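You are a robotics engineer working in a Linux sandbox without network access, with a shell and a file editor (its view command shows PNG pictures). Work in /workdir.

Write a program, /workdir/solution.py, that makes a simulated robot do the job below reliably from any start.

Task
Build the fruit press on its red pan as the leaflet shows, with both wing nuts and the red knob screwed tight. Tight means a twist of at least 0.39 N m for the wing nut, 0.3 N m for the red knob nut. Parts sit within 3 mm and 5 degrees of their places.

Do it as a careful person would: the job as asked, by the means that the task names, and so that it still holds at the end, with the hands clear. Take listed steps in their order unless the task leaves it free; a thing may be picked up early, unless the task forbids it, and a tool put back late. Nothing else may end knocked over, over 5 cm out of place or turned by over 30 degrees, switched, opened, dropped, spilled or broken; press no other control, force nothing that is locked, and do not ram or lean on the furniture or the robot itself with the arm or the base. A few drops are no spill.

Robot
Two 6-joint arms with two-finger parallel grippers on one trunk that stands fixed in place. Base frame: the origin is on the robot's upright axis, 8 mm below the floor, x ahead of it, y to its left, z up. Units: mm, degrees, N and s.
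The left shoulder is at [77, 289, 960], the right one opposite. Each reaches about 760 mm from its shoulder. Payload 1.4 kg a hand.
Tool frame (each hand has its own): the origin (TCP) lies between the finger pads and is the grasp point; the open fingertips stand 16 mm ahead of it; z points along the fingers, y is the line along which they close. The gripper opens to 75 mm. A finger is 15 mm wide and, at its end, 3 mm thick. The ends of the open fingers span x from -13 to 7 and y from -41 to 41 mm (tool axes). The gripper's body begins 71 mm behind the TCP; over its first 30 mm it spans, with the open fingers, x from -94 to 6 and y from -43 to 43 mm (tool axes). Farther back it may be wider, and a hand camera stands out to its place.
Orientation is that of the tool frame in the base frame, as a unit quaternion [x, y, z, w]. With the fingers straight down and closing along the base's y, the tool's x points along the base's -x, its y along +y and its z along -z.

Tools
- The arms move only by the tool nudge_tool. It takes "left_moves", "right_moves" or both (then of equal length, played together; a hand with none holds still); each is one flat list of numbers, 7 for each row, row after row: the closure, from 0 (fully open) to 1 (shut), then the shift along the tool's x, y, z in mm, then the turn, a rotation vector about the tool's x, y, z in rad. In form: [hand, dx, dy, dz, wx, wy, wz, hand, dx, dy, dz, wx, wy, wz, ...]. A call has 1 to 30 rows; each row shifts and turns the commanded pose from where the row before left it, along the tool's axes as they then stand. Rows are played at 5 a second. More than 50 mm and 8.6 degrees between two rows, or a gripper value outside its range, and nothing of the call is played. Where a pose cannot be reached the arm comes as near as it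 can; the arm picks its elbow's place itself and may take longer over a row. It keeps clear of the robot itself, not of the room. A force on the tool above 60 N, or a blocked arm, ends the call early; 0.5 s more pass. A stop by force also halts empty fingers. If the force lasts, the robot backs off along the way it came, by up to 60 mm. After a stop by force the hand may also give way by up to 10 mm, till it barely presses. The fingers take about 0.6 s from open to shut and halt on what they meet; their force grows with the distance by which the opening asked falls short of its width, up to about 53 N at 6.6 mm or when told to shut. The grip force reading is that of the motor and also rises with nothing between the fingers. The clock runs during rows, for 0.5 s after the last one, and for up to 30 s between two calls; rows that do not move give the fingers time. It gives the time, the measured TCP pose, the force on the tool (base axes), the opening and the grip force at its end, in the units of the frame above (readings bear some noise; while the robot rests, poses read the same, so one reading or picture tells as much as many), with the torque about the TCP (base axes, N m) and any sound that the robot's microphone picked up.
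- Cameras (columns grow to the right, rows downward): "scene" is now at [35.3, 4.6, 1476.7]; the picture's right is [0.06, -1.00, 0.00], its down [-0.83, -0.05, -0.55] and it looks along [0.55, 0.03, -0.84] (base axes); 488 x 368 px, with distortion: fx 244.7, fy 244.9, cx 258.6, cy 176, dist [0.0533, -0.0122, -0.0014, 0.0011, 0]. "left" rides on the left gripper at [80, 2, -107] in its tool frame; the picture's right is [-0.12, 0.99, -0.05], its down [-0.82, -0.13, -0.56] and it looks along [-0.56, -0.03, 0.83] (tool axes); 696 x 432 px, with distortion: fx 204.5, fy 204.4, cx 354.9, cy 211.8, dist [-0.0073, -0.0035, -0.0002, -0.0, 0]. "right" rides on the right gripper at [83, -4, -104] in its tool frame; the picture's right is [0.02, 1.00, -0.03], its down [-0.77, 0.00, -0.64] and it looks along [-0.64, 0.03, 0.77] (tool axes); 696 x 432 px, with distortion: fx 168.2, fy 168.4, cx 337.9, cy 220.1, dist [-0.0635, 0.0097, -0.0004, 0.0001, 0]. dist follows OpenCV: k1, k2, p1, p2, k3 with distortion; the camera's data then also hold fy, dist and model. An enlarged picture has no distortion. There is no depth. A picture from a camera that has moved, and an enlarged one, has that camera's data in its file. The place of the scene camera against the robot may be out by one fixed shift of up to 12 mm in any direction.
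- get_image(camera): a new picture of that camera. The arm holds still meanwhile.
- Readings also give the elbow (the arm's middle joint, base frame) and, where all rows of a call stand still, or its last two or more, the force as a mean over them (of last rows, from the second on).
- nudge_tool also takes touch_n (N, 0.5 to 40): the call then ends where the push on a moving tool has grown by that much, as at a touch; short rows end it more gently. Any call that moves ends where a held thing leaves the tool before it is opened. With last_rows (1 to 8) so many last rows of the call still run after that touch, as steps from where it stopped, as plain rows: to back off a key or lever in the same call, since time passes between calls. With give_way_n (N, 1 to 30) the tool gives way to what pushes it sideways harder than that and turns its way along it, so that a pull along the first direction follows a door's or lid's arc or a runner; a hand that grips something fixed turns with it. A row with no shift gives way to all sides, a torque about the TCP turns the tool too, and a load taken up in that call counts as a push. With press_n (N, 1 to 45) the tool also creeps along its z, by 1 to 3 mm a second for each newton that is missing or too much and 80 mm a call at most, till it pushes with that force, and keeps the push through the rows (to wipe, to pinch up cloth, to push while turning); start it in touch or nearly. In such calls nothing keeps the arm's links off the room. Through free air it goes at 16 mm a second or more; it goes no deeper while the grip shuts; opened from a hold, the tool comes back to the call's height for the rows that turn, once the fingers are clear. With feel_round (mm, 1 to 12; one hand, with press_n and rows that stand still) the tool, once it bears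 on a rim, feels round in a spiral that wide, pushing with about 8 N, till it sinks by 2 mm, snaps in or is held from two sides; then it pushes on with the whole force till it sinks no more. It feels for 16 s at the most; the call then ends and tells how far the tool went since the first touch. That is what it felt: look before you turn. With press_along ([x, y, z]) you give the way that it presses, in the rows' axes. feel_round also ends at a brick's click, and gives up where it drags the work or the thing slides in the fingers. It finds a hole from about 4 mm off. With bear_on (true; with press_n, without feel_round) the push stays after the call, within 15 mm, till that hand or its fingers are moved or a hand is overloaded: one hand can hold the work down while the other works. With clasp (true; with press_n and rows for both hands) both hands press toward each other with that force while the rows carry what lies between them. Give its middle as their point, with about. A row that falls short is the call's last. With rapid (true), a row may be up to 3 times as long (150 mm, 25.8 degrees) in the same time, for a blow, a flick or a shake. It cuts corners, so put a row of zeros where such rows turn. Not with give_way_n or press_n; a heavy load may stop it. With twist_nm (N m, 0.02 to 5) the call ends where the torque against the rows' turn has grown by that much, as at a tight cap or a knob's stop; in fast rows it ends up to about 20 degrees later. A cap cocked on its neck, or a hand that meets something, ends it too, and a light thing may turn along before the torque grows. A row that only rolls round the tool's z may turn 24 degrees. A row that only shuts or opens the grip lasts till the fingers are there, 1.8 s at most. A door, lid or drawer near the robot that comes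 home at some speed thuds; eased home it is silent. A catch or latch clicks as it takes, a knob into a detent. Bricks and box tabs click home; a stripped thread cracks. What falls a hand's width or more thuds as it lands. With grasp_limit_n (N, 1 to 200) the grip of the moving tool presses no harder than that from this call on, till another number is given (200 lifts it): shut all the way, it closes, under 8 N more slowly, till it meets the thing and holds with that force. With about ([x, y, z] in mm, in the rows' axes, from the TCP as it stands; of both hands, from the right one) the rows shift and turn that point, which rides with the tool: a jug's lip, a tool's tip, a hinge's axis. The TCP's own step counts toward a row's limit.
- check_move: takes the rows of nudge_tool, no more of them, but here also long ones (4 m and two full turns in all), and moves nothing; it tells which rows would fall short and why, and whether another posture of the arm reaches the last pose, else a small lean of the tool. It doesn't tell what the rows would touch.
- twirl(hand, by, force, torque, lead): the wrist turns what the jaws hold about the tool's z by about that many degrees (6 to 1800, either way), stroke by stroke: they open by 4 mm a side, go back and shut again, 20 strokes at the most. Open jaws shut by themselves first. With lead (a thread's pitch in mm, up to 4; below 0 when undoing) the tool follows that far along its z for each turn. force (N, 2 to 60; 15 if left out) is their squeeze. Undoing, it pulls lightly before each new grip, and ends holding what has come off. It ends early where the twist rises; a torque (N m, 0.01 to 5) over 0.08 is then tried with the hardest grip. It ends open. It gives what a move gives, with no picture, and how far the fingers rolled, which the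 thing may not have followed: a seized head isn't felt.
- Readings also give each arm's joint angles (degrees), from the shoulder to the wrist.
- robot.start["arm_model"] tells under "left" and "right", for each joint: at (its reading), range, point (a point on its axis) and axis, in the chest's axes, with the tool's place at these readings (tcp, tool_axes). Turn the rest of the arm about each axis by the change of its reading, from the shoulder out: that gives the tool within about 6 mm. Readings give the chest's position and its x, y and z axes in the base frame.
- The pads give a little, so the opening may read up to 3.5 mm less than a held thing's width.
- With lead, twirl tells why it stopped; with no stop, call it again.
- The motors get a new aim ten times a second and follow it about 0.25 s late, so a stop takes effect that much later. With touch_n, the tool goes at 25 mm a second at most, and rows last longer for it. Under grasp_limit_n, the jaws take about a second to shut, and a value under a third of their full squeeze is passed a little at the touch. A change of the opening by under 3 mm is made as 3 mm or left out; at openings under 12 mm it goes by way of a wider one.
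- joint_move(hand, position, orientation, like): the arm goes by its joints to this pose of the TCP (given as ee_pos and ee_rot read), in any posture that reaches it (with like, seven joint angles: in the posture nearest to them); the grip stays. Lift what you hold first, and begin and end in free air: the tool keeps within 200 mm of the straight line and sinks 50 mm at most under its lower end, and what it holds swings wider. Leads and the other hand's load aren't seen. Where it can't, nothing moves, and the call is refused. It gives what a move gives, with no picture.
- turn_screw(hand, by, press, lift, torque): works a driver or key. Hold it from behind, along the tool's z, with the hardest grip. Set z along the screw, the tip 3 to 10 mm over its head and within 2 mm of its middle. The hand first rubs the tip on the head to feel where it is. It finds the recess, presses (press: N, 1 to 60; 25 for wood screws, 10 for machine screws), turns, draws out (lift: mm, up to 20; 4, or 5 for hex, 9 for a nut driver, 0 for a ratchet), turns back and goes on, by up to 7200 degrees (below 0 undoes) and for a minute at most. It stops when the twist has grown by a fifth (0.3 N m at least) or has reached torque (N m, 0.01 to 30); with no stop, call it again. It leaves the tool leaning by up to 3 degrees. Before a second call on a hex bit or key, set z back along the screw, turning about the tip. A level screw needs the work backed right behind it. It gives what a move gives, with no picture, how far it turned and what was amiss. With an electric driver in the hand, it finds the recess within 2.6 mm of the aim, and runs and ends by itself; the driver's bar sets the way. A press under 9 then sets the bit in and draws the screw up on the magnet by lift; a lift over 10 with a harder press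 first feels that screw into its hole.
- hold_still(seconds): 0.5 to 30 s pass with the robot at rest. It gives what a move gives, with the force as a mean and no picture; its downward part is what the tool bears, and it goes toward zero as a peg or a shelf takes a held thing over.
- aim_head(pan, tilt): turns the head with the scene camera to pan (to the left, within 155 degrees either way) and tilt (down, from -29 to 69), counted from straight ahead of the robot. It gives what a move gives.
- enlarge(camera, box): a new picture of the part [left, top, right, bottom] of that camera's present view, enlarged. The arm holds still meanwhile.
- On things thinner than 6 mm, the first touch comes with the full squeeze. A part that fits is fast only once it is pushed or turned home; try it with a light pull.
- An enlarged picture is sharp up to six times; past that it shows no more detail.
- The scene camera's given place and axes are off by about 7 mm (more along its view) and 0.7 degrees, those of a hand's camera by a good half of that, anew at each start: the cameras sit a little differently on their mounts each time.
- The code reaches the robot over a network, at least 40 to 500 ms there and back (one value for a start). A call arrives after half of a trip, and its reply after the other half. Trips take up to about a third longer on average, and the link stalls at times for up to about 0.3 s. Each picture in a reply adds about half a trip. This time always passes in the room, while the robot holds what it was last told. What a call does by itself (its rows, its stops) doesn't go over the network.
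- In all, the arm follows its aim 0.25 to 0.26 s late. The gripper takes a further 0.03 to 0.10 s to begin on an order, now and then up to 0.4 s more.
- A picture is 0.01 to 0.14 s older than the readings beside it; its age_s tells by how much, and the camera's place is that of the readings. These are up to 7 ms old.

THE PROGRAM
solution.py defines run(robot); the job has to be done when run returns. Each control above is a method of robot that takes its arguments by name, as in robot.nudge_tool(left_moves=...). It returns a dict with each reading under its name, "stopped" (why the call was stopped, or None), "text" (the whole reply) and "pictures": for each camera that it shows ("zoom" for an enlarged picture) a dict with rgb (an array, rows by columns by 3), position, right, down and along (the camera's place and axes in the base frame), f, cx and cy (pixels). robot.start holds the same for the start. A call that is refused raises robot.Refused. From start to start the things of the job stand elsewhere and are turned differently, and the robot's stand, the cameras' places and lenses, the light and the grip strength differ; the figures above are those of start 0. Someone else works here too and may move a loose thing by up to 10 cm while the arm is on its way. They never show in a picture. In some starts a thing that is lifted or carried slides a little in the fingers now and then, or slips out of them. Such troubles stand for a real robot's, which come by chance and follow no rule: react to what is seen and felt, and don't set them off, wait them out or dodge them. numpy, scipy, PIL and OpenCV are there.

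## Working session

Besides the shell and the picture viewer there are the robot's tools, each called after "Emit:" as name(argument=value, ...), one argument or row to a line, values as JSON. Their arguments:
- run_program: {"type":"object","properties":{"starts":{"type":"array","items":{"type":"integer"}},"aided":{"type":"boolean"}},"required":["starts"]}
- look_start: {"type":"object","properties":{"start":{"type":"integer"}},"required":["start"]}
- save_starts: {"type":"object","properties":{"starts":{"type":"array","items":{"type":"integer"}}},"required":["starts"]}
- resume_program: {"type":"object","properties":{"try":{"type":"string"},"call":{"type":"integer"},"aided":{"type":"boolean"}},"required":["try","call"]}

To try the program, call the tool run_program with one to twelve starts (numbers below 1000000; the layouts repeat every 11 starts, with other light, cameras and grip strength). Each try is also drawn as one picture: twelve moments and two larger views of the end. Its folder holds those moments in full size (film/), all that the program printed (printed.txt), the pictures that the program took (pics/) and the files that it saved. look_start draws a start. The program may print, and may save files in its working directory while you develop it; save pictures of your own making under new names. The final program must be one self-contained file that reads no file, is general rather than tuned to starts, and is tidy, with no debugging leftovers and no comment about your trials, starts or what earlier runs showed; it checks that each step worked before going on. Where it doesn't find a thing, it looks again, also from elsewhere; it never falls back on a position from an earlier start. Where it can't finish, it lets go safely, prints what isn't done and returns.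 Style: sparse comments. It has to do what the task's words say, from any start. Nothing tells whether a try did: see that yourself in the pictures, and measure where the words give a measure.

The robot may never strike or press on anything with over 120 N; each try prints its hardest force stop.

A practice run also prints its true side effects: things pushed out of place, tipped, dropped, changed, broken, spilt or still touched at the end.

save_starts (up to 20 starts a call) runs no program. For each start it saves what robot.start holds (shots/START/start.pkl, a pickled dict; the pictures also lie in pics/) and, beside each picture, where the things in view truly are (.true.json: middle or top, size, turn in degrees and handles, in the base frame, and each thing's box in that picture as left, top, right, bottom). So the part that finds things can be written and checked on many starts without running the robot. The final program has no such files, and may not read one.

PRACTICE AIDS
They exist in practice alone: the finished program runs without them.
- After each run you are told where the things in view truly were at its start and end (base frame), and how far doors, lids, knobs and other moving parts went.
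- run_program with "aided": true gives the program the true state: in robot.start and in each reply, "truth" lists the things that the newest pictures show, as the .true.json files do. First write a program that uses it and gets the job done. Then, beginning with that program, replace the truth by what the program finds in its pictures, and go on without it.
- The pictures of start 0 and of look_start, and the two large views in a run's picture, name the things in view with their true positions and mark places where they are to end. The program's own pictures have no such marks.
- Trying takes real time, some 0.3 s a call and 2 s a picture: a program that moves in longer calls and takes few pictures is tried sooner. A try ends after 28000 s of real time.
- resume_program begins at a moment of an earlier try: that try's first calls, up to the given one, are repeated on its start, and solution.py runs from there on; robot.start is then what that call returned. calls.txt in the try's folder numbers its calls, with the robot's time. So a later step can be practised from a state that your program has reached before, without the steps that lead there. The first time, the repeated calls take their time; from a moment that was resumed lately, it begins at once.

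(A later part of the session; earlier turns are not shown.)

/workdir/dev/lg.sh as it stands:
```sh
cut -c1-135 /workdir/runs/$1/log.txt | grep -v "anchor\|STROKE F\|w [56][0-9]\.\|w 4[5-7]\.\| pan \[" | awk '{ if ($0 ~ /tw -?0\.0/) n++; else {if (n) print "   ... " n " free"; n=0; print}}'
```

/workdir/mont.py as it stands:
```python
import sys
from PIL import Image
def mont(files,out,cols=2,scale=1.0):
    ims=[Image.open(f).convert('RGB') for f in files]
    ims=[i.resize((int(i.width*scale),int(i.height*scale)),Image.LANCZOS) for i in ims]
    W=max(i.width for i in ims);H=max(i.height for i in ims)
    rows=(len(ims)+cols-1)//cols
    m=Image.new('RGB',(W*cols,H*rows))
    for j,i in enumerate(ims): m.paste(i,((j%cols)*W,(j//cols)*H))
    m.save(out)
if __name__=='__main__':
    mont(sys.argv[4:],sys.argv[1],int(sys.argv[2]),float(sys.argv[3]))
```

```bash
cd /workdir; grep '!!' runs/025_start4/log.txt | grep -v "torque grew" | cut -c1-330 | head -8; sh dev/lg.sh 025_start4 | sed -n 12,52p; grep -A32 "SCREW knob" runs/025_start4/log.txt | cut -c1-140; python3 mont.py tmp/a.png 2 1.3 $(ls runs/025_start4/film/* | tail -4)
```

```text
 713  1625  1265   !! nudge_tool None ['left hand out of reach, approached as far as the arm can: row 4 (row 4: the arm would meet the other arm; short by 3.0 mm and 0.0 degrees)']
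 715  1628  1266   !! nudge_tool None ['left hand out of reach, approached as far as the arm can: row 1 (row 1: the arm would meet the other arm; short by 9.0 mm and 0.0 degrees)']
 722  1646  1310   !! nudge_tool None ['the left forearm leant on something, up to 6 N']
 724  1656  1339   !! nudge_tool None ['left hand out of reach, approached as far as the arm can: row 20 (row 20: the arm would meet the other arm; short by 4.0 mm and 3.0 degrees)']
 784  1791  1845   !! nudge_tool None ['the left forearm leant on something, up to 6 N']
 798  1823  1984   !! nudge_tool None ['the left forearm leant on something, up to 4 N']
 800  1834  2030   !! nudge_tool None ['the left forearm leant on something, up to 6 N']
 801  1841  2065   !! nudge_tool None ['the left forearm leant on something, up to 8 N']
 483   944    56     descended [-1.2  0.5  0.2][0.1 0.1 0.1] [-0.7 -0.2 -0.2]
 487   950    62   SEATED nut q0.71 s1.3 [-0.2  0.6  4.4][ 1.1 -0.4  1.6]
 491   960    67     descended [ 0.2 -0.   0.6][-0.   0.1  0.1] [ 0.5 -0.3  0.7]
   ... 6 free
 506  1020   201   SEATED nut q0.65 s1.0 [-0.4  0.4  2.6][   0.1   -1.  -176.1]
   ... 6 free
 521  1086   337   SEATED nut q0.72 s0.9 [-0.3  0.4  0.7][-0.5 -0.2  4.3]
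   ... 6 free
 536  1153   483   SEATED nut q0.69 s0.9 [ 0.   0.4 -1.2][   0.6   -0.9 -175.3]
 538  1163   493   !! nudge_tool stopped in row 5 (left hand): the torque grew by the amount asked; the commanded pose is now the measu
   ... 1 free
 541  1168   510     swing 339 [-0.4  0.7 -0.2][ 0.2 -0.2 -2.3] [-0.6 -0.5  3. ] tw 0.31 w 42.4 H [-1.8  0.7  0.1]
 542  1170   517     swing 330 [-0.2  0.6 -0.1][ 0.4  0.  -3.2] [ 0.1 -1.9  1.2] tw 0.48 w 42.4 H [-1.8  0.7  0.1]
 543  1172   524     swing 325 [-0.5  0.4 -0.1][ 0.3 -0.1 -3.1] [ 0.8 -1.8  0.4] tw 0.53 w 42.4 H [-1.7  0.7  0.2]
 544  1174   530     swing 321 [-0.6  0.5 -0.1][ 0.3 -0.1 -3.9] [ 0.5 -2.6  0.5] tw 0.64 w 42.4 H [-1.6  0.7  0.2]
 545  1176   537     swing 318 [-1.   0.2  0.1][ 0.2 -0.1 -4.4] [-1.2 -1.   0.3] tw 0.67 w 42.4 H [-1.5  0.6  0.3]
 545  1176   537     held 4.6 [-1.5  0.6  0.1][0.1 0.  0.3] [ 0.7 -0.6  0. ]
   ... 1 free
 546  1177   541   STROKE True [ 0.5  0.  -1.3][  0.    0.  142.1]
 549  1178   550   SEATED nut q0.68 s1.3 [ 0.4 -0.1 -1.5][ -0.8  -1.  143. ]
 552  1190   575 STATE 552 
 552  1190   575 MOVE nut [217.2  -7.3 746. ] right direct cost 1.3 tilt 38 w 19.1 short 0.0
 556  1197   581     standing q0.56 s1.0 [ 2.  -1.6  0.8][-0.   0.  -0.3]
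 559  1204   585     descended [-0.8  0.7 -0.2][-0.1  0.1  0.2] [-0.3  0.3 -0.4]
 560  1206   586     gripped 17.8 [-0.9  0.7  0.3] [0.1 0.5 1.1]
 564  1210   594     in_hand q0.60 s2.2 [-0.3 -0.6  2.1][-0.7  0.3  0.6]
 566  1217   599     aimed [-0.3 -0.1 -0.9] [ 0.   0.4 -0.7]
 568  1224   616     SHAKEN
 568  1224   616     sink 7.9 [ 0.1 -0.3  2.4] [2.  0.2 1.5] 17.8
 569  1226   620     sink 5.0 [ 0.2 -0.3 -0.1] [ 2.6 -0.4  2.9] 17.8
 574  1229   629   SEATED nut q0.61 s2.8 [-0.2  0.5  4.6][   0.5    1.6 -179.9]
 574  1229   629 STATE 574 
 574  1229   630 SCREW nut right [ 15. -25.  65.]
 581  1251   640     descended [1.7 1.  1. ][-0.2 -0.3 -0. ] [-0.6 -0.8  0.1]
 585  1256   646   SEATED nut q0.67 s1.9 [0.  0.8 5. ][ -1.   -2.1 179.7]
 588  1265   650     descended [-1.5  0.2 -1.7][-0.1  0.2 -0.1] [0.6 0.8 0.7]
   ... 6 free
 603  1322   758   SEATED nut q0.60 s1.0 [0.8 0.7 3.7][-0.3  0.4 64.6]
   ... 6 free
 618  1386   880   SEATED nut q0.61 s0.9 [0.8 1.2 2.3][   0.    -0.5 -116.8]
   ... 6 free
 701  1593  1246 SCREW knob left [ 67.5 260.  380. ]
 706  1611  1255     descended [1.  0.3 2.1][ 0.1 -0.1 -0.3] [-2.   0.4 -0.6]
 710  1617  1261     anchor q0.55 s0.2 [-0.9  0.4  0. ][ 0.  -0.  -0.2]
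 710  1617  1261   SEATED knob q0.51 s1.0 [-0.7  1.9  5.7][  0.8   0.9 -90. ]
 710  1617  1261     pan [([445.0, -61.0, 841.0], -90.0)]
 713  1625  1265   !! nudge_tool None ['left hand out of reach, approached as far as the arm can: row 4 (row 4: the arm would meet the other
 715  1628  1266   !! nudge_tool None ['left hand out of reach, approached as far as the arm can: row 1 (row 1: the arm would meet the other
 716  1629  1267     descended [ -1.4  -0.8 -23.2][ 1.2  0.5 -0.1] [ 0.5 -1.4  1.9]
 717  1631  1268     swing 380 [ -1.4  -0.8 -23.2][ 1.2  0.5 -0.1] [0.7 0.1 0.2] tw 0.01 w 45.9 H [ 0.8  0.6 -0.2]
 718  1637  1280     swing 260 [16.3 -9.1  0.9][-2.  -4.6 -0.1] [-2.1  2.  -0.2] tw -0.00 w 0.0 H [ 0.7  0.6 -0.2]
 718  1637  1280   STROKE False [-0.7  1.9  5.7][  0.   0. -90.]
 721  1638  1290     PRESS MOVED [465.3 -68.3 758.9] 89.8
 721  1638  1290     anchor q0.51 s0.8 [ 0. -0.  0.][0. 0. 0.]
 721  1638  1291   SEATED knob q0.52 s1.3 [ 0.1 -0.3  5.5][  1.   -0.4 -90. ]
 721  1638  1291     pan [([460.0, -69.0, 841.0], -90.0)]
 722  1646  1310   !! nudge_tool None ['the left forearm leant on something, up to 6 N']
 722  1646  1310     swing 380 [ -0.9  -4.3 -12.1][ 0.3 -0.   0.3] [-0.6  1.4  0. ] tw -0.03 w 45.9 H [-4.6  4.6  0.3]
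 723  1651  1329     swing 260 [ 13.   -0.9 -10.1][ 0.8 -2.   2. ] [-5.3  4.5  2.6] tw -0.03 w 28.6 H [-2.3  4.5  0.3]
 723  1651  1329   STROKE False [2.  8.8 5.1][  0.    0.  147.9]
 724  1656  1339   !! nudge_tool None ['left hand out of reach, approached as far as the arm can: row 20 (row 20: the arm would meet the oth
 724  1656  1339     swing 380 [ 4.8 -9.9  6. ][-1.  -1.   3.7] [-2.1  4.4 -1.3] tw -0.02 w 45.6 H [-1.9  4.6  0.3]
 725  1658  1344   !! nudge_tool stopped in row 3 (left hand): the torque grew by the amount asked; the commanded pose is now the measured o
 725  1658  1344     swing 260 [0. 0. 0.][0. 0. 0.] [ 0.3  1.8 -0.8] tw -0.11 w 28.6 H [-2.3  4.6  0.3]
 728  1663  1367     swing 363 [ 3.1 -4.9  5.8][-0.1 -0.6 -2.1] [-2.9  2.1 -0.8] tw 0.08 w 28.6 H [-3.2  3.2  0.8]
 729  1666  1378     swing 352 [ 3.1 -4.5  5.4][-0.3 -0.8 -1.6] [-3.2  2.7  1.4] tw 0.06 w 28.6 H [-3.2  3.2  0.8]
 730  1668  1388     swing 341 [ 3.1 -4.6  5.5][-0.7 -1.3 -1.4] [-1.8  1.8  0. ] tw 0.03 w 28.6 H [-3.2  3.2  0.8]
 731  1670  1398     swing 329 [ 3.3 -4.3  5.3][-0.9 -1.4 -1.2] [-3.7  2.2  0.2] tw 0.07 w 28.6 H [-3.4  3.2  0.8]
 732  1672  1408     swing 318 [ 2.7 -4.1  5.4][-1.3 -1.4 -0.5] [-3.5  2.5  1.1] tw 0.01 w 28.6 H [-3.6  3.2  0.8]
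 733  1674  1418     swing 306 [ 2.7 -4.2  5.6][-1.6 -1.1 -0.1] [-2.4  2.1 -0.5] tw 0.03 w 28.6 H [-3.5  3.2  0.8]
 734  1677  1429     swing 295 [ 3.2 -4.   5.5][-1.6 -0.8 -0.4] [-1.3  0.6 -0.1] tw -0.01 w 28.4 H [-3.5  3.2  0.8]
 735  1679  1439     swing 283 [ 3.  -4.4  5.7][-1.6 -0.5 -0.2] [-0.9  0.1 -1.6] tw -0.02 w 28.4 H [-3.5  3.2  0.8]
 736  1681  1449     swing 272 [ 3.2 -4.1  5.6][-1.6 -0.4 -0.5] [-1.3  0.  -1.6] tw -0.00 w 28.4 H [-3.5  3.2  0.8]
 737  1683  1459     swing 260 [ 3.  -4.5  5.9][-1.7 -0.3 -0.6] [-0.7  1.6 -3.8] tw -0.04 w 28.4 H [-3.5  3.2  0.8]
```

View /workdir/tmp/a.png

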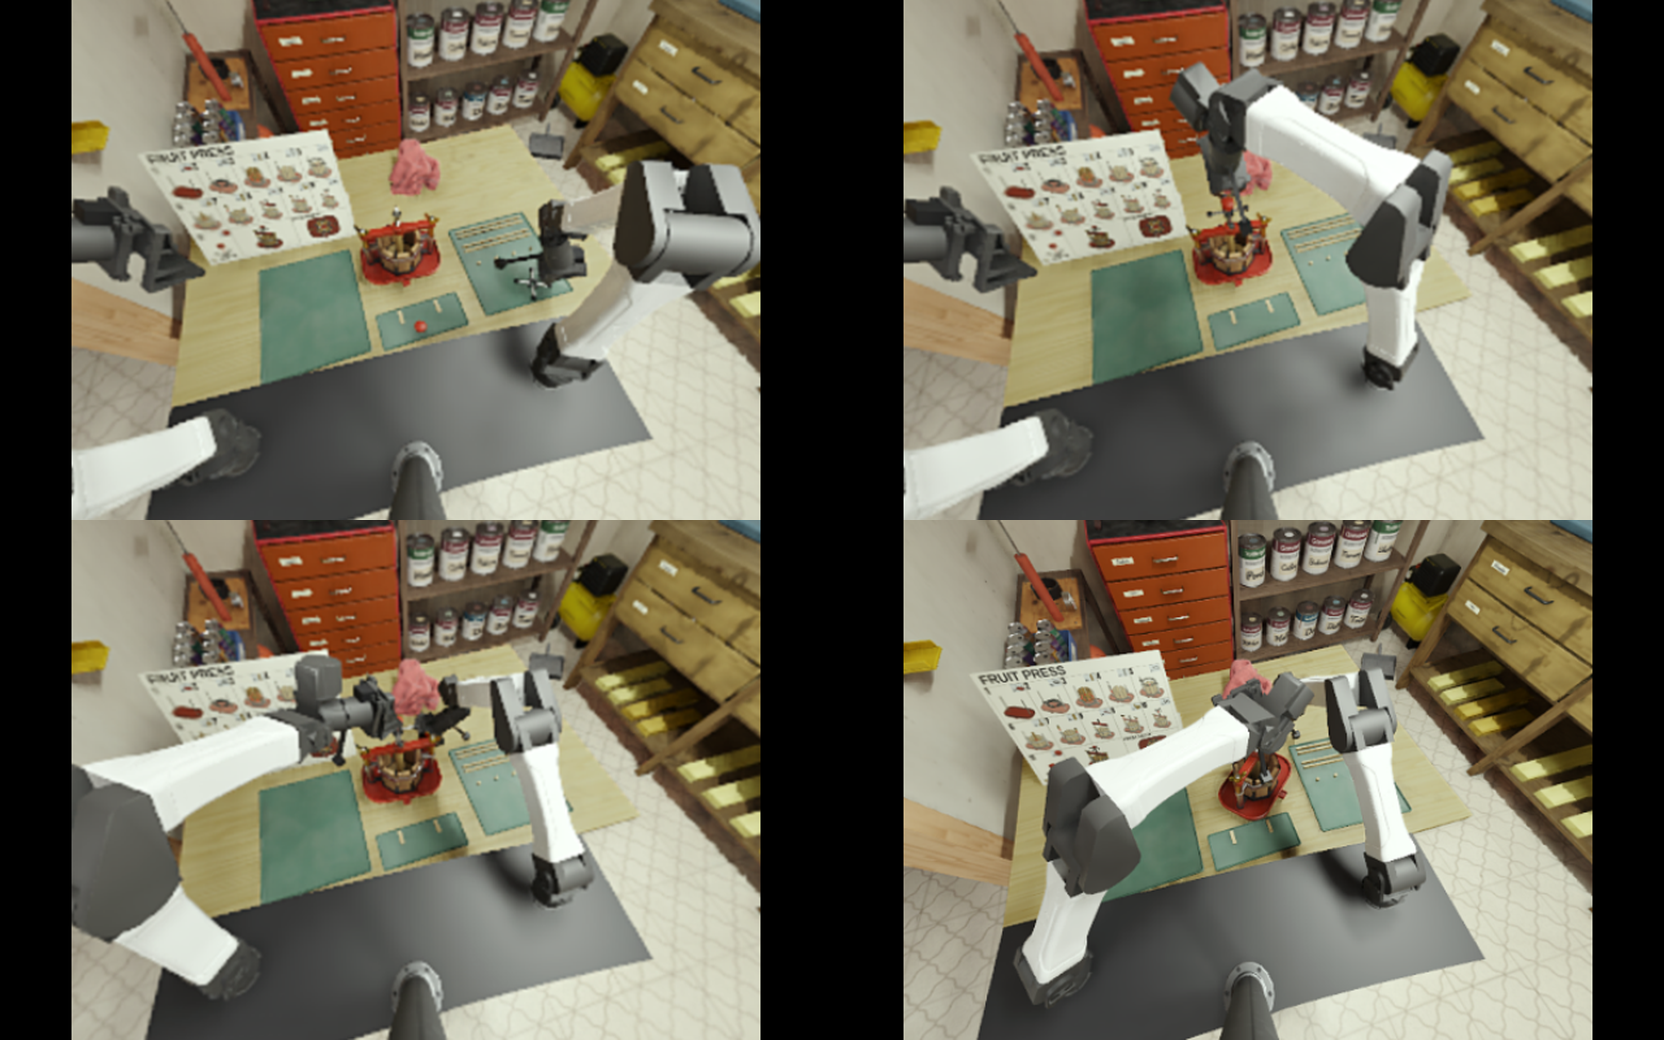

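```bash
cd /workdir && wc -l src/*.py && cat src/head.py src/kin.py src/arm.py
```

```text
  222 src/arm.py
  185 src/fit.py
   11 src/head.py
  234 src/job.py
  133 src/kin.py
  357 src/plan.py
  126 src/screw.py
  139 src/shapes.py
  157 src/solid.py
  224 src/survey.py
  262 src/view.py
 2050 total
"""Builds the fruit press shown on the leaflet."""
import functools
import itertools
from typing import NamedTuple

import cv2
import numpy as np
from scipy import ndimage, sparse
from scipy.spatial import ConvexHull
from scipy.spatial.transform import Rotation


UP = np.array([0.0, 0.0, 1.0])
SIDE = {"left": -1.0, "right": 1.0}


def norm(v):
    return np.linalg.norm(v, axis=-1)


def unit(v):
    return np.asarray(v, float) / norm(v)[..., None]


def rot(vec):
    return Rotation.from_rotvec(vec).as_matrix()


def rotvec(mat):
    return Rotation.from_matrix(mat).as_rotvec()


def about(axis, angle):
    i, j = (axis + 1) % 3, (axis + 2) % 3
    r = np.zeros(np.shape(angle) + (3, 3))
    r[..., axis, axis] = 1
    r[..., i, i] = r[..., j, j] = np.cos(angle)
    r[..., j, i], r[..., i, j] = np.sin(angle), -np.sin(angle)
    return r


rot_x, rot_y, rot_z = (functools.partial(about, axis) for axis in range(3))


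def pose(p=(0, 0, 0), r=np.eye(3)):
    t = np.zeros(np.broadcast_shapes(np.shape(p)[:-1], r.shape[:-2]) + (4, 4))
    t[..., :3, :3], t[..., :3, 3], t[..., 3, 3] = r, p, 1
    return t


inv = np.linalg.inv


def apply(t, points):
    return np.asarray(points, float) @ t[:3, :3].T + t[:3, 3]


def raised(t, height):
    return pose(np.multiply.outer(height, UP)) @ t


def nudged(t, step):
    """t shifted by step[:3] and turned by step[3:] about its own origin, in outer axes."""
    return pose(t[:3, 3] + step[:3], rot(step[3:6]) @ t[:3, :3])


def gap(a, b):
    """The step that takes b to a."""
    return np.r_[a[:3, 3] - b[:3, 3], rotvec(a[:3, :3] @ b[:3, :3].T)]


def wrap(a, period=2 * np.pi):
    return (a + period / 2) % period - period / 2


def yaw_of(place):
    return np.arctan2(place[1, 0] - place[0, 1], place[0, 0] + place[1, 1])


def lean_of(place):
    return np.degrees(np.arccos(np.clip(place[2, 2], -1, 1)))


def upright(point, yaw):
    return pose(point, rot_z(yaw))


def leaning(azimuth, tilt):
    """Tool axes with the fingers leaning by tilt towards azimuth and closing level."""
    return rot_z(azimuth) @ rot_y(np.pi - tilt)


UPPER, FORE, WRIST, REACH_Z, REACH_X = 264.0, 252.24, 74.0, 166.28, 44.02
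BEND = np.radians(103.76)


def base_of(hand):
    return np.array([60.0, -300.0 * SIDE[hand], 960.0])


def chain(hand, q):
    """Tool pose, joint points and joint axes; q is in the right arm's convention."""
    q = np.moveaxis(q, -1, 0)
    column = rot_z(q[0])
    out, n, up = np.moveaxis(column, -1, 0)
    wrist = column @ rot_y(q[1] + q[2] + q[3])
    links = [base_of(hand) + 0 * out, 20 * out, UPPER * (column @ rot_y(q[1]))[..., 2],
             FORE * (column @ rot_y(q[1] + q[2] - BEND))[..., 0], WRIST * wrist[..., 2], 0 * out]
    points = np.cumsum(np.stack(links, axis=-2), axis=-2)
    r = wrist @ rot_x(q[4]) @ rot_z(q[5])
    return (pose(points[..., 5, :] + r @ [REACH_X, 0, REACH_Z], r), points,
            np.stack([up, n, n, n, wrist[..., 0], r[..., 2]], axis=-2))


def fk(hand, q):
    return chain(hand, q)[0]


def ik(hand, t):
    """Joint angles (elbow up) and the shoulder-to-wrist span."""
    r = t[..., :3, :3]
    x, y, z = np.moveaxis(t[..., :3, 3] - r @ [REACH_X, 0, REACH_Z] - base_of(hand), -1, 0)
    yaw = np.arctan2(y, x)
    r = rot_z(-yaw) @ r
    dip = np.arctan2(r[..., 0, 2], r[..., 2, 2]) % (2 * np.pi)
    r = rot_y(-dip) @ r
    a, b = np.hypot(x, y) - 20 - WRIST * np.sin(dip), z - WRIST * np.cos(dip)
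    span = np.hypot(a, b)
    fold = np.arccos(np.clip((span ** 2 - UPPER ** 2 - FORE ** 2) / (2 * UPPER * FORE), -1, 1))
    shoulder = np.arctan2(a, b) - np.arctan2(FORE * np.sin(fold), UPPER + FORE * np.cos(fold))
    elbow = BEND - np.pi / 2 + fold
    return np.stack([yaw, shoulder, elbow, wrap(dip - shoulder - elbow), np.arctan2(-r[..., 1, 2], r[..., 2, 2]),
                     np.arctan2(-r[..., 0, 1], r[..., 0, 0])], axis=-1), span


def read_joints(hand, reply):
    a = np.radians(np.delete(reply[hand + "_joint angles"], 2))
    a[4] -= np.pi / 2
    a[[0, 4, 5]] *= SIDE[hand]
    return a


def read_pose(hand, reply):
    return pose(reply[hand + "_ee_pos"], Rotation.from_quat(reply[hand + "_ee_rot"]).as_matrix())


class Trouble(Exception):
    """A step didn't work."""


PLAY = np.radians(0.09)
DRAG = np.radians([0.21, 0.25, 0.13, 0.13, 0.24, 0.25])
STIFFNESS = np.array([75, 75, 75, 10, 10, 10])
CREEP = np.radians(0.05)
RUN_UP = np.radians([0.2, 0, 0, 0, 0.4, 0.4])
JOINT_LOW = np.radians([-140, -60, 28, -85, -80, -115])
JOINT_HIGH = np.radians([140, 110, 165, 85, 80, 115])


def sag(hand, q):
    """How far the links hang beyond the motors' readings."""
    tool, points, axes = chain(hand, q)
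    masses = [(1, 1.5, (points[1] + points[2]) / 2), (2, 1.0, (points[2] + points[3]) / 2),
              (3, 0.45, points[3]), (4, 0.4, points[4]), (5, 1.0, points[4] + 60 * tool[:3, 2])]
    torque = np.zeros(6)
    for last, mass, at in masses:
        lever = at - points[:last + 1]
        torque[:last + 1] += 0.00981 * mass * (axes[:last + 1, 1] * lever[:, 0] - axes[:last + 1, 0] * lever[:, 1])
    angles = torque * [0, 0.035, 0, 0.29, 0.6, 0]
    angles[4] += 0.1 * np.tanh(torque[4] / 0.05)
    return np.radians(angles)


def fused_joints(hand, reply):
    """Joint angles from the rounded joint and pose readings together."""
    q = read_joints(hand, reply)
    tool, points, axes = chain(hand, q)
    jacobian = np.vstack([np.cross(axes, tool[:3, 3] - points).T, axes.T, np.eye(6)])
    weight = 1 / np.r_[[0.12] * 3, [0.0007] * 3, [0.0006] * 6]
    miss = np.r_[gap(read_pose(hand, reply), tool), np.zeros(6)]
    return q + np.linalg.lstsq(jacobian * weight[:, None], miss * weight, rcond=None)[0]


def camera_pose(picture):
    u, _, v = np.linalg.svd(np.column_stack([picture["right"], picture["down"], picture["along"]]))
    return pose(picture["position"], u @ v)


def eased(count):
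    """Fractions of a path that start and end slowly."""
    speed = np.minimum(1, np.minimum(np.arange(1, count + 1), np.arange(count, 0, -1)) / 2.5)
    return np.cumsum(speed) / speed.sum()


class Arm:
    """One arm: what it is told, what it reads, and the calibrated model of where it truly is."""

    def __init__(self, rig, hand):
        self.rig, self.hand = rig, hand
        start = rig.robot.start
        self.q = self.wish = fused_joints(hand, start)
        self.aim = self.goal = fk(hand, self.q)
        self.offset, self.base = np.zeros(6), np.eye(4)
        self.mount = inv(self.aim) @ camera_pose(start["pictures"][hand])
        self.palm = palm_shape(self.mount[:3, 3])
        self.bias, self.way = np.zeros(6), np.zeros(6)
        self.slack, self.closure, self.width = 0.0, 0.0, start[hand + "_width"]
        self.force, self.torque = np.zeros(3), np.zeros(3)

    def true_joints(self, q, slack=0.0):
        return q + self.offset + sag(self.hand, q + self.offset) + [slack, 0, 0, 0, 0, 0]

    def true_pose(self, q, slack=0.0):
        return self.base @ fk(self.hand, self.true_joints(q, slack))

    def tool(self):
        return self.true_pose(self.q, self.slack)

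    def posture(self, tool):
        return ik(self.hand, inv(self.base) @ tool)

    def joints_for(self, tool):
        q = self.posture(tool)[0]
        return q - self.offset - sag(self.hand, q)

    def margin(self, tool):
        """Degrees left to the nearest joint limit or to full stretch; negative when out of reach."""
        q = self.posture(tool)[0] - self.offset
        return np.degrees(np.minimum(q - JOINT_LOW, JOINT_HIGH - q).min(axis=-1))

    def links(self, tool):
        """Points along the middle of the upper arm, the forearm and the wrist."""
        _, points, axes = chain(self.hand, self.posture(tool)[0])
        shoulder, elbow, bend, wrist = np.moveaxis(points[..., 1:5, :], -2, 0)
        ends = [(shoulder, elbow), (elbow, bend), (bend, wrist), (wrist - 60 * axes[..., 4, :], wrist + 60 * axes[..., 4, :])]
        return apply(self.base, np.concatenate([np.linspace(a, b, 8, axis=-2) for a, b in ends], axis=-2)[..., 3:, :])

    def blocks(self, tool=None):
        """The arm's shapes, where they are now or would be at a tool pose."""
        tool = self.tool() if tool is None else tool
        return jaws(tool, self.width) + [(self.palm, tool)] + [(LINK, pose(p)) for p in self.links(tool)[::2]]

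    def note(self, reply, passed=()):
        q = fused_joints(self.hand, reply)
        last = self.q[0]
        for angle in [a for a in passed if abs(a - q[0]) > 6 * PLAY] + [q[0]]:
            self.slack = float(np.clip(self.slack - (angle - last), -PLAY, PLAY))
            last = angle
        self.q = q
        self.width = reply[self.hand + "_width"]
        self.force = np.array(reply[self.hand + "_ft_force"])
        self.torque = np.array(reply[self.hand + "_ft_torque"])

    def trim(self):
        """Puts part of the joints' present lag down to their load, so that further rows make up for it."""
        lag = self.wish - self.q - [self.slack, 0, 0, 0, 0, 0]
        self.bias = self.bias + np.clip(lag * np.interp(np.abs(lag), [0.003, 0.015], [0.35, 0.9]), -0.04, 0.04)

    def run(self, joints, rest=1, opening=None, **options):
        """Sets the jaws, then plays motor joint angles, leading each joint by its friction; tells why it stopped, if it did."""
        joints = list(joints) + [joints[-1]] * rest
        for first in range(0, len(joints), 29):
            rows, batch, before = [], joints[first:first + 29], (self.aim, self.wish, self.way, self.closure)
            if opening is not None and not first:
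                self.closure = float(np.clip(1 - opening / 75, 0, 1))
                rows = [self.closure] + [0] * 6
            for q in batch:
                self.way = np.where(np.abs(q - self.wish) > CREEP, np.sign(q - self.wish), self.way)
                step = inv(self.aim) @ fk(self.hand, q + self.bias + DRAG * self.way)
                shift, turn = step[:3, 3].round(1), rotvec(step[:3, :3]).round(3)
                rows += [self.closure, *shift, *turn]
                self.aim, self.wish = self.aim @ pose(shift, rot(turn)), q
            try:
                reply = self.rig.robot.nudge_tool(**{self.hand + "_moves": [float(x) for x in rows]}, **options)
            except self.rig.robot.Refused as refusal:
                self.aim, self.wish, self.way, self.closure = before
                raise Trouble(f"a move was refused ({refusal})")
            self.rig.note(reply, self, [q[0] for q in batch])
            if reply["stopped"]:
                self.aim, self.wish, self.goal = fk(self.hand, self.q), self.q, self.tool()
                self.bias, self.way = np.zeros(6), np.zeros(6)
                return reply["stopped"]
        return None

    def rows(self, path, speed=38.0, turn=0.115):
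        """Motor joint angles along path(0..1), within so many mm and rad a row."""
        marks = np.linspace(0, 1, 31)
        poses = fk(self.hand, np.array([path(s) for s in marks]))
        steps = np.array([gap(b, a) for a, b in zip(poses, poses[1:])])
        total = np.r_[0, np.cumsum(np.maximum(norm(steps[:, :3]) / speed, norm(steps[:, 3:]) / turn) + 1e-6)]
        count = int(np.ceil(total[-1] + min(1.8, total[-1] * 1.2) + 0.01))
        return [path(s) for s in np.interp(eased(count) * total[-1], total, marks)]

    def line(self, start, end, speed=38.0):
        step = gap(end, start)
        return self.rows(lambda s: self.joints_for(nudged(start, s * step)), speed)

    def through(self, stops):
        marks = np.linspace(0, 1, len(stops))
        return self.rows(lambda s: np.array([np.interp(s, marks, angles) for angles in np.transpose(stops)]))

    def swing(self, q, **options):
        """Straight in joint space to the given motor angles."""
        self.goal = self.true_pose(q)
        return self.run(self.through([self.wish, q]), **options)

    def glide(self, target, speed=20.0, **options):
        """In a straight line to a true tool pose."""
        start, self.goal = self.true_pose(self.wish), target
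        return self.run(self.line(start, target, speed), **options)

    def miss(self, points=None):
        """How far points that ride with the tool still are from these goals."""
        points = self.goal[:3, 3] if points is None else points
        return points - apply(self.tool() @ inv(self.goal), points)

    def settle(self, target, within=0.8, points=None):
        """Brings the tool down to a pose in free air, each joint always from the same side."""
        self.goal, q = target, self.joints_for(target)
        back = self.joints_for(raised(target, 8)) + RUN_UP - q
        for _ in range(4):
            self.trim()
            if self.run(self.through([self.wish, q + back]) + [q + back * s for s in (1, 0.6, 0.3, 0.1, 0)], 0):
                raise Trouble("the hand met something")
            if norm(self.miss(points) * [1, 1, 0.3]).max() < within:
                break

    def lead(self, point, force, torque=(0, 0, 0)):
        """By how much the joints must be told to go on to exert a force at a point, and a torque."""
        _, points, axes = chain(self.hand, self.true_joints(self.q))
        return ((np.cross(point - apply(self.base, points), force) / 1000 + torque) * axes).sum(axis=1) / STIFFNESS

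    def shake(self, point, force):
        """Where the tool is held up above its goal, bears straight down on a point and rocks."""
        resting = self.joints_for(raised(self.goal, -self.miss(point)[2]))
        pushes = [0 * UP, -UP / 3, -2 * UP / 3, *np.tile(polygon(0.22, -1, 6), (2, 1)), -2 * UP / 3, -UP / 3]
        return self.run([resting + self.lead(point, force * push) for push in pushes] + [self.wish])

    def open_to(self, width, rest=0):
        return self.run([self.wish], rest, width)


class Rig:
    """The robot: both arms and the scene camera."""

    def __init__(self, robot):
        self.robot = robot
        self.arms = {hand: Arm(self, hand) for hand in SIDE}
        self.scene = camera_pose(robot.start["pictures"]["scene"])
        self.lens = {name: {k: v for k, v in picture.items() if k != "rgb"} | {"size": picture["rgb"].shape[1::-1]}
                     for name, picture in robot.start["pictures"].items()}
        self.reply = robot.start

    def note(self, reply, mover=None, passed=()):
        self.reply = reply
        for arm in self.arms.values():
            arm.note(reply, passed if arm is mover else ())

    def camera(self, name):
        return self.scene if name == "scene" else self.arms[name].tool() @ self.arms[name].mount

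    def rebase(self, change):
        self.scene = change @ self.scene
        for arm in self.arms.values():
            arm.base = change @ arm.base
            arm.goal = arm.true_pose(arm.wish)
```

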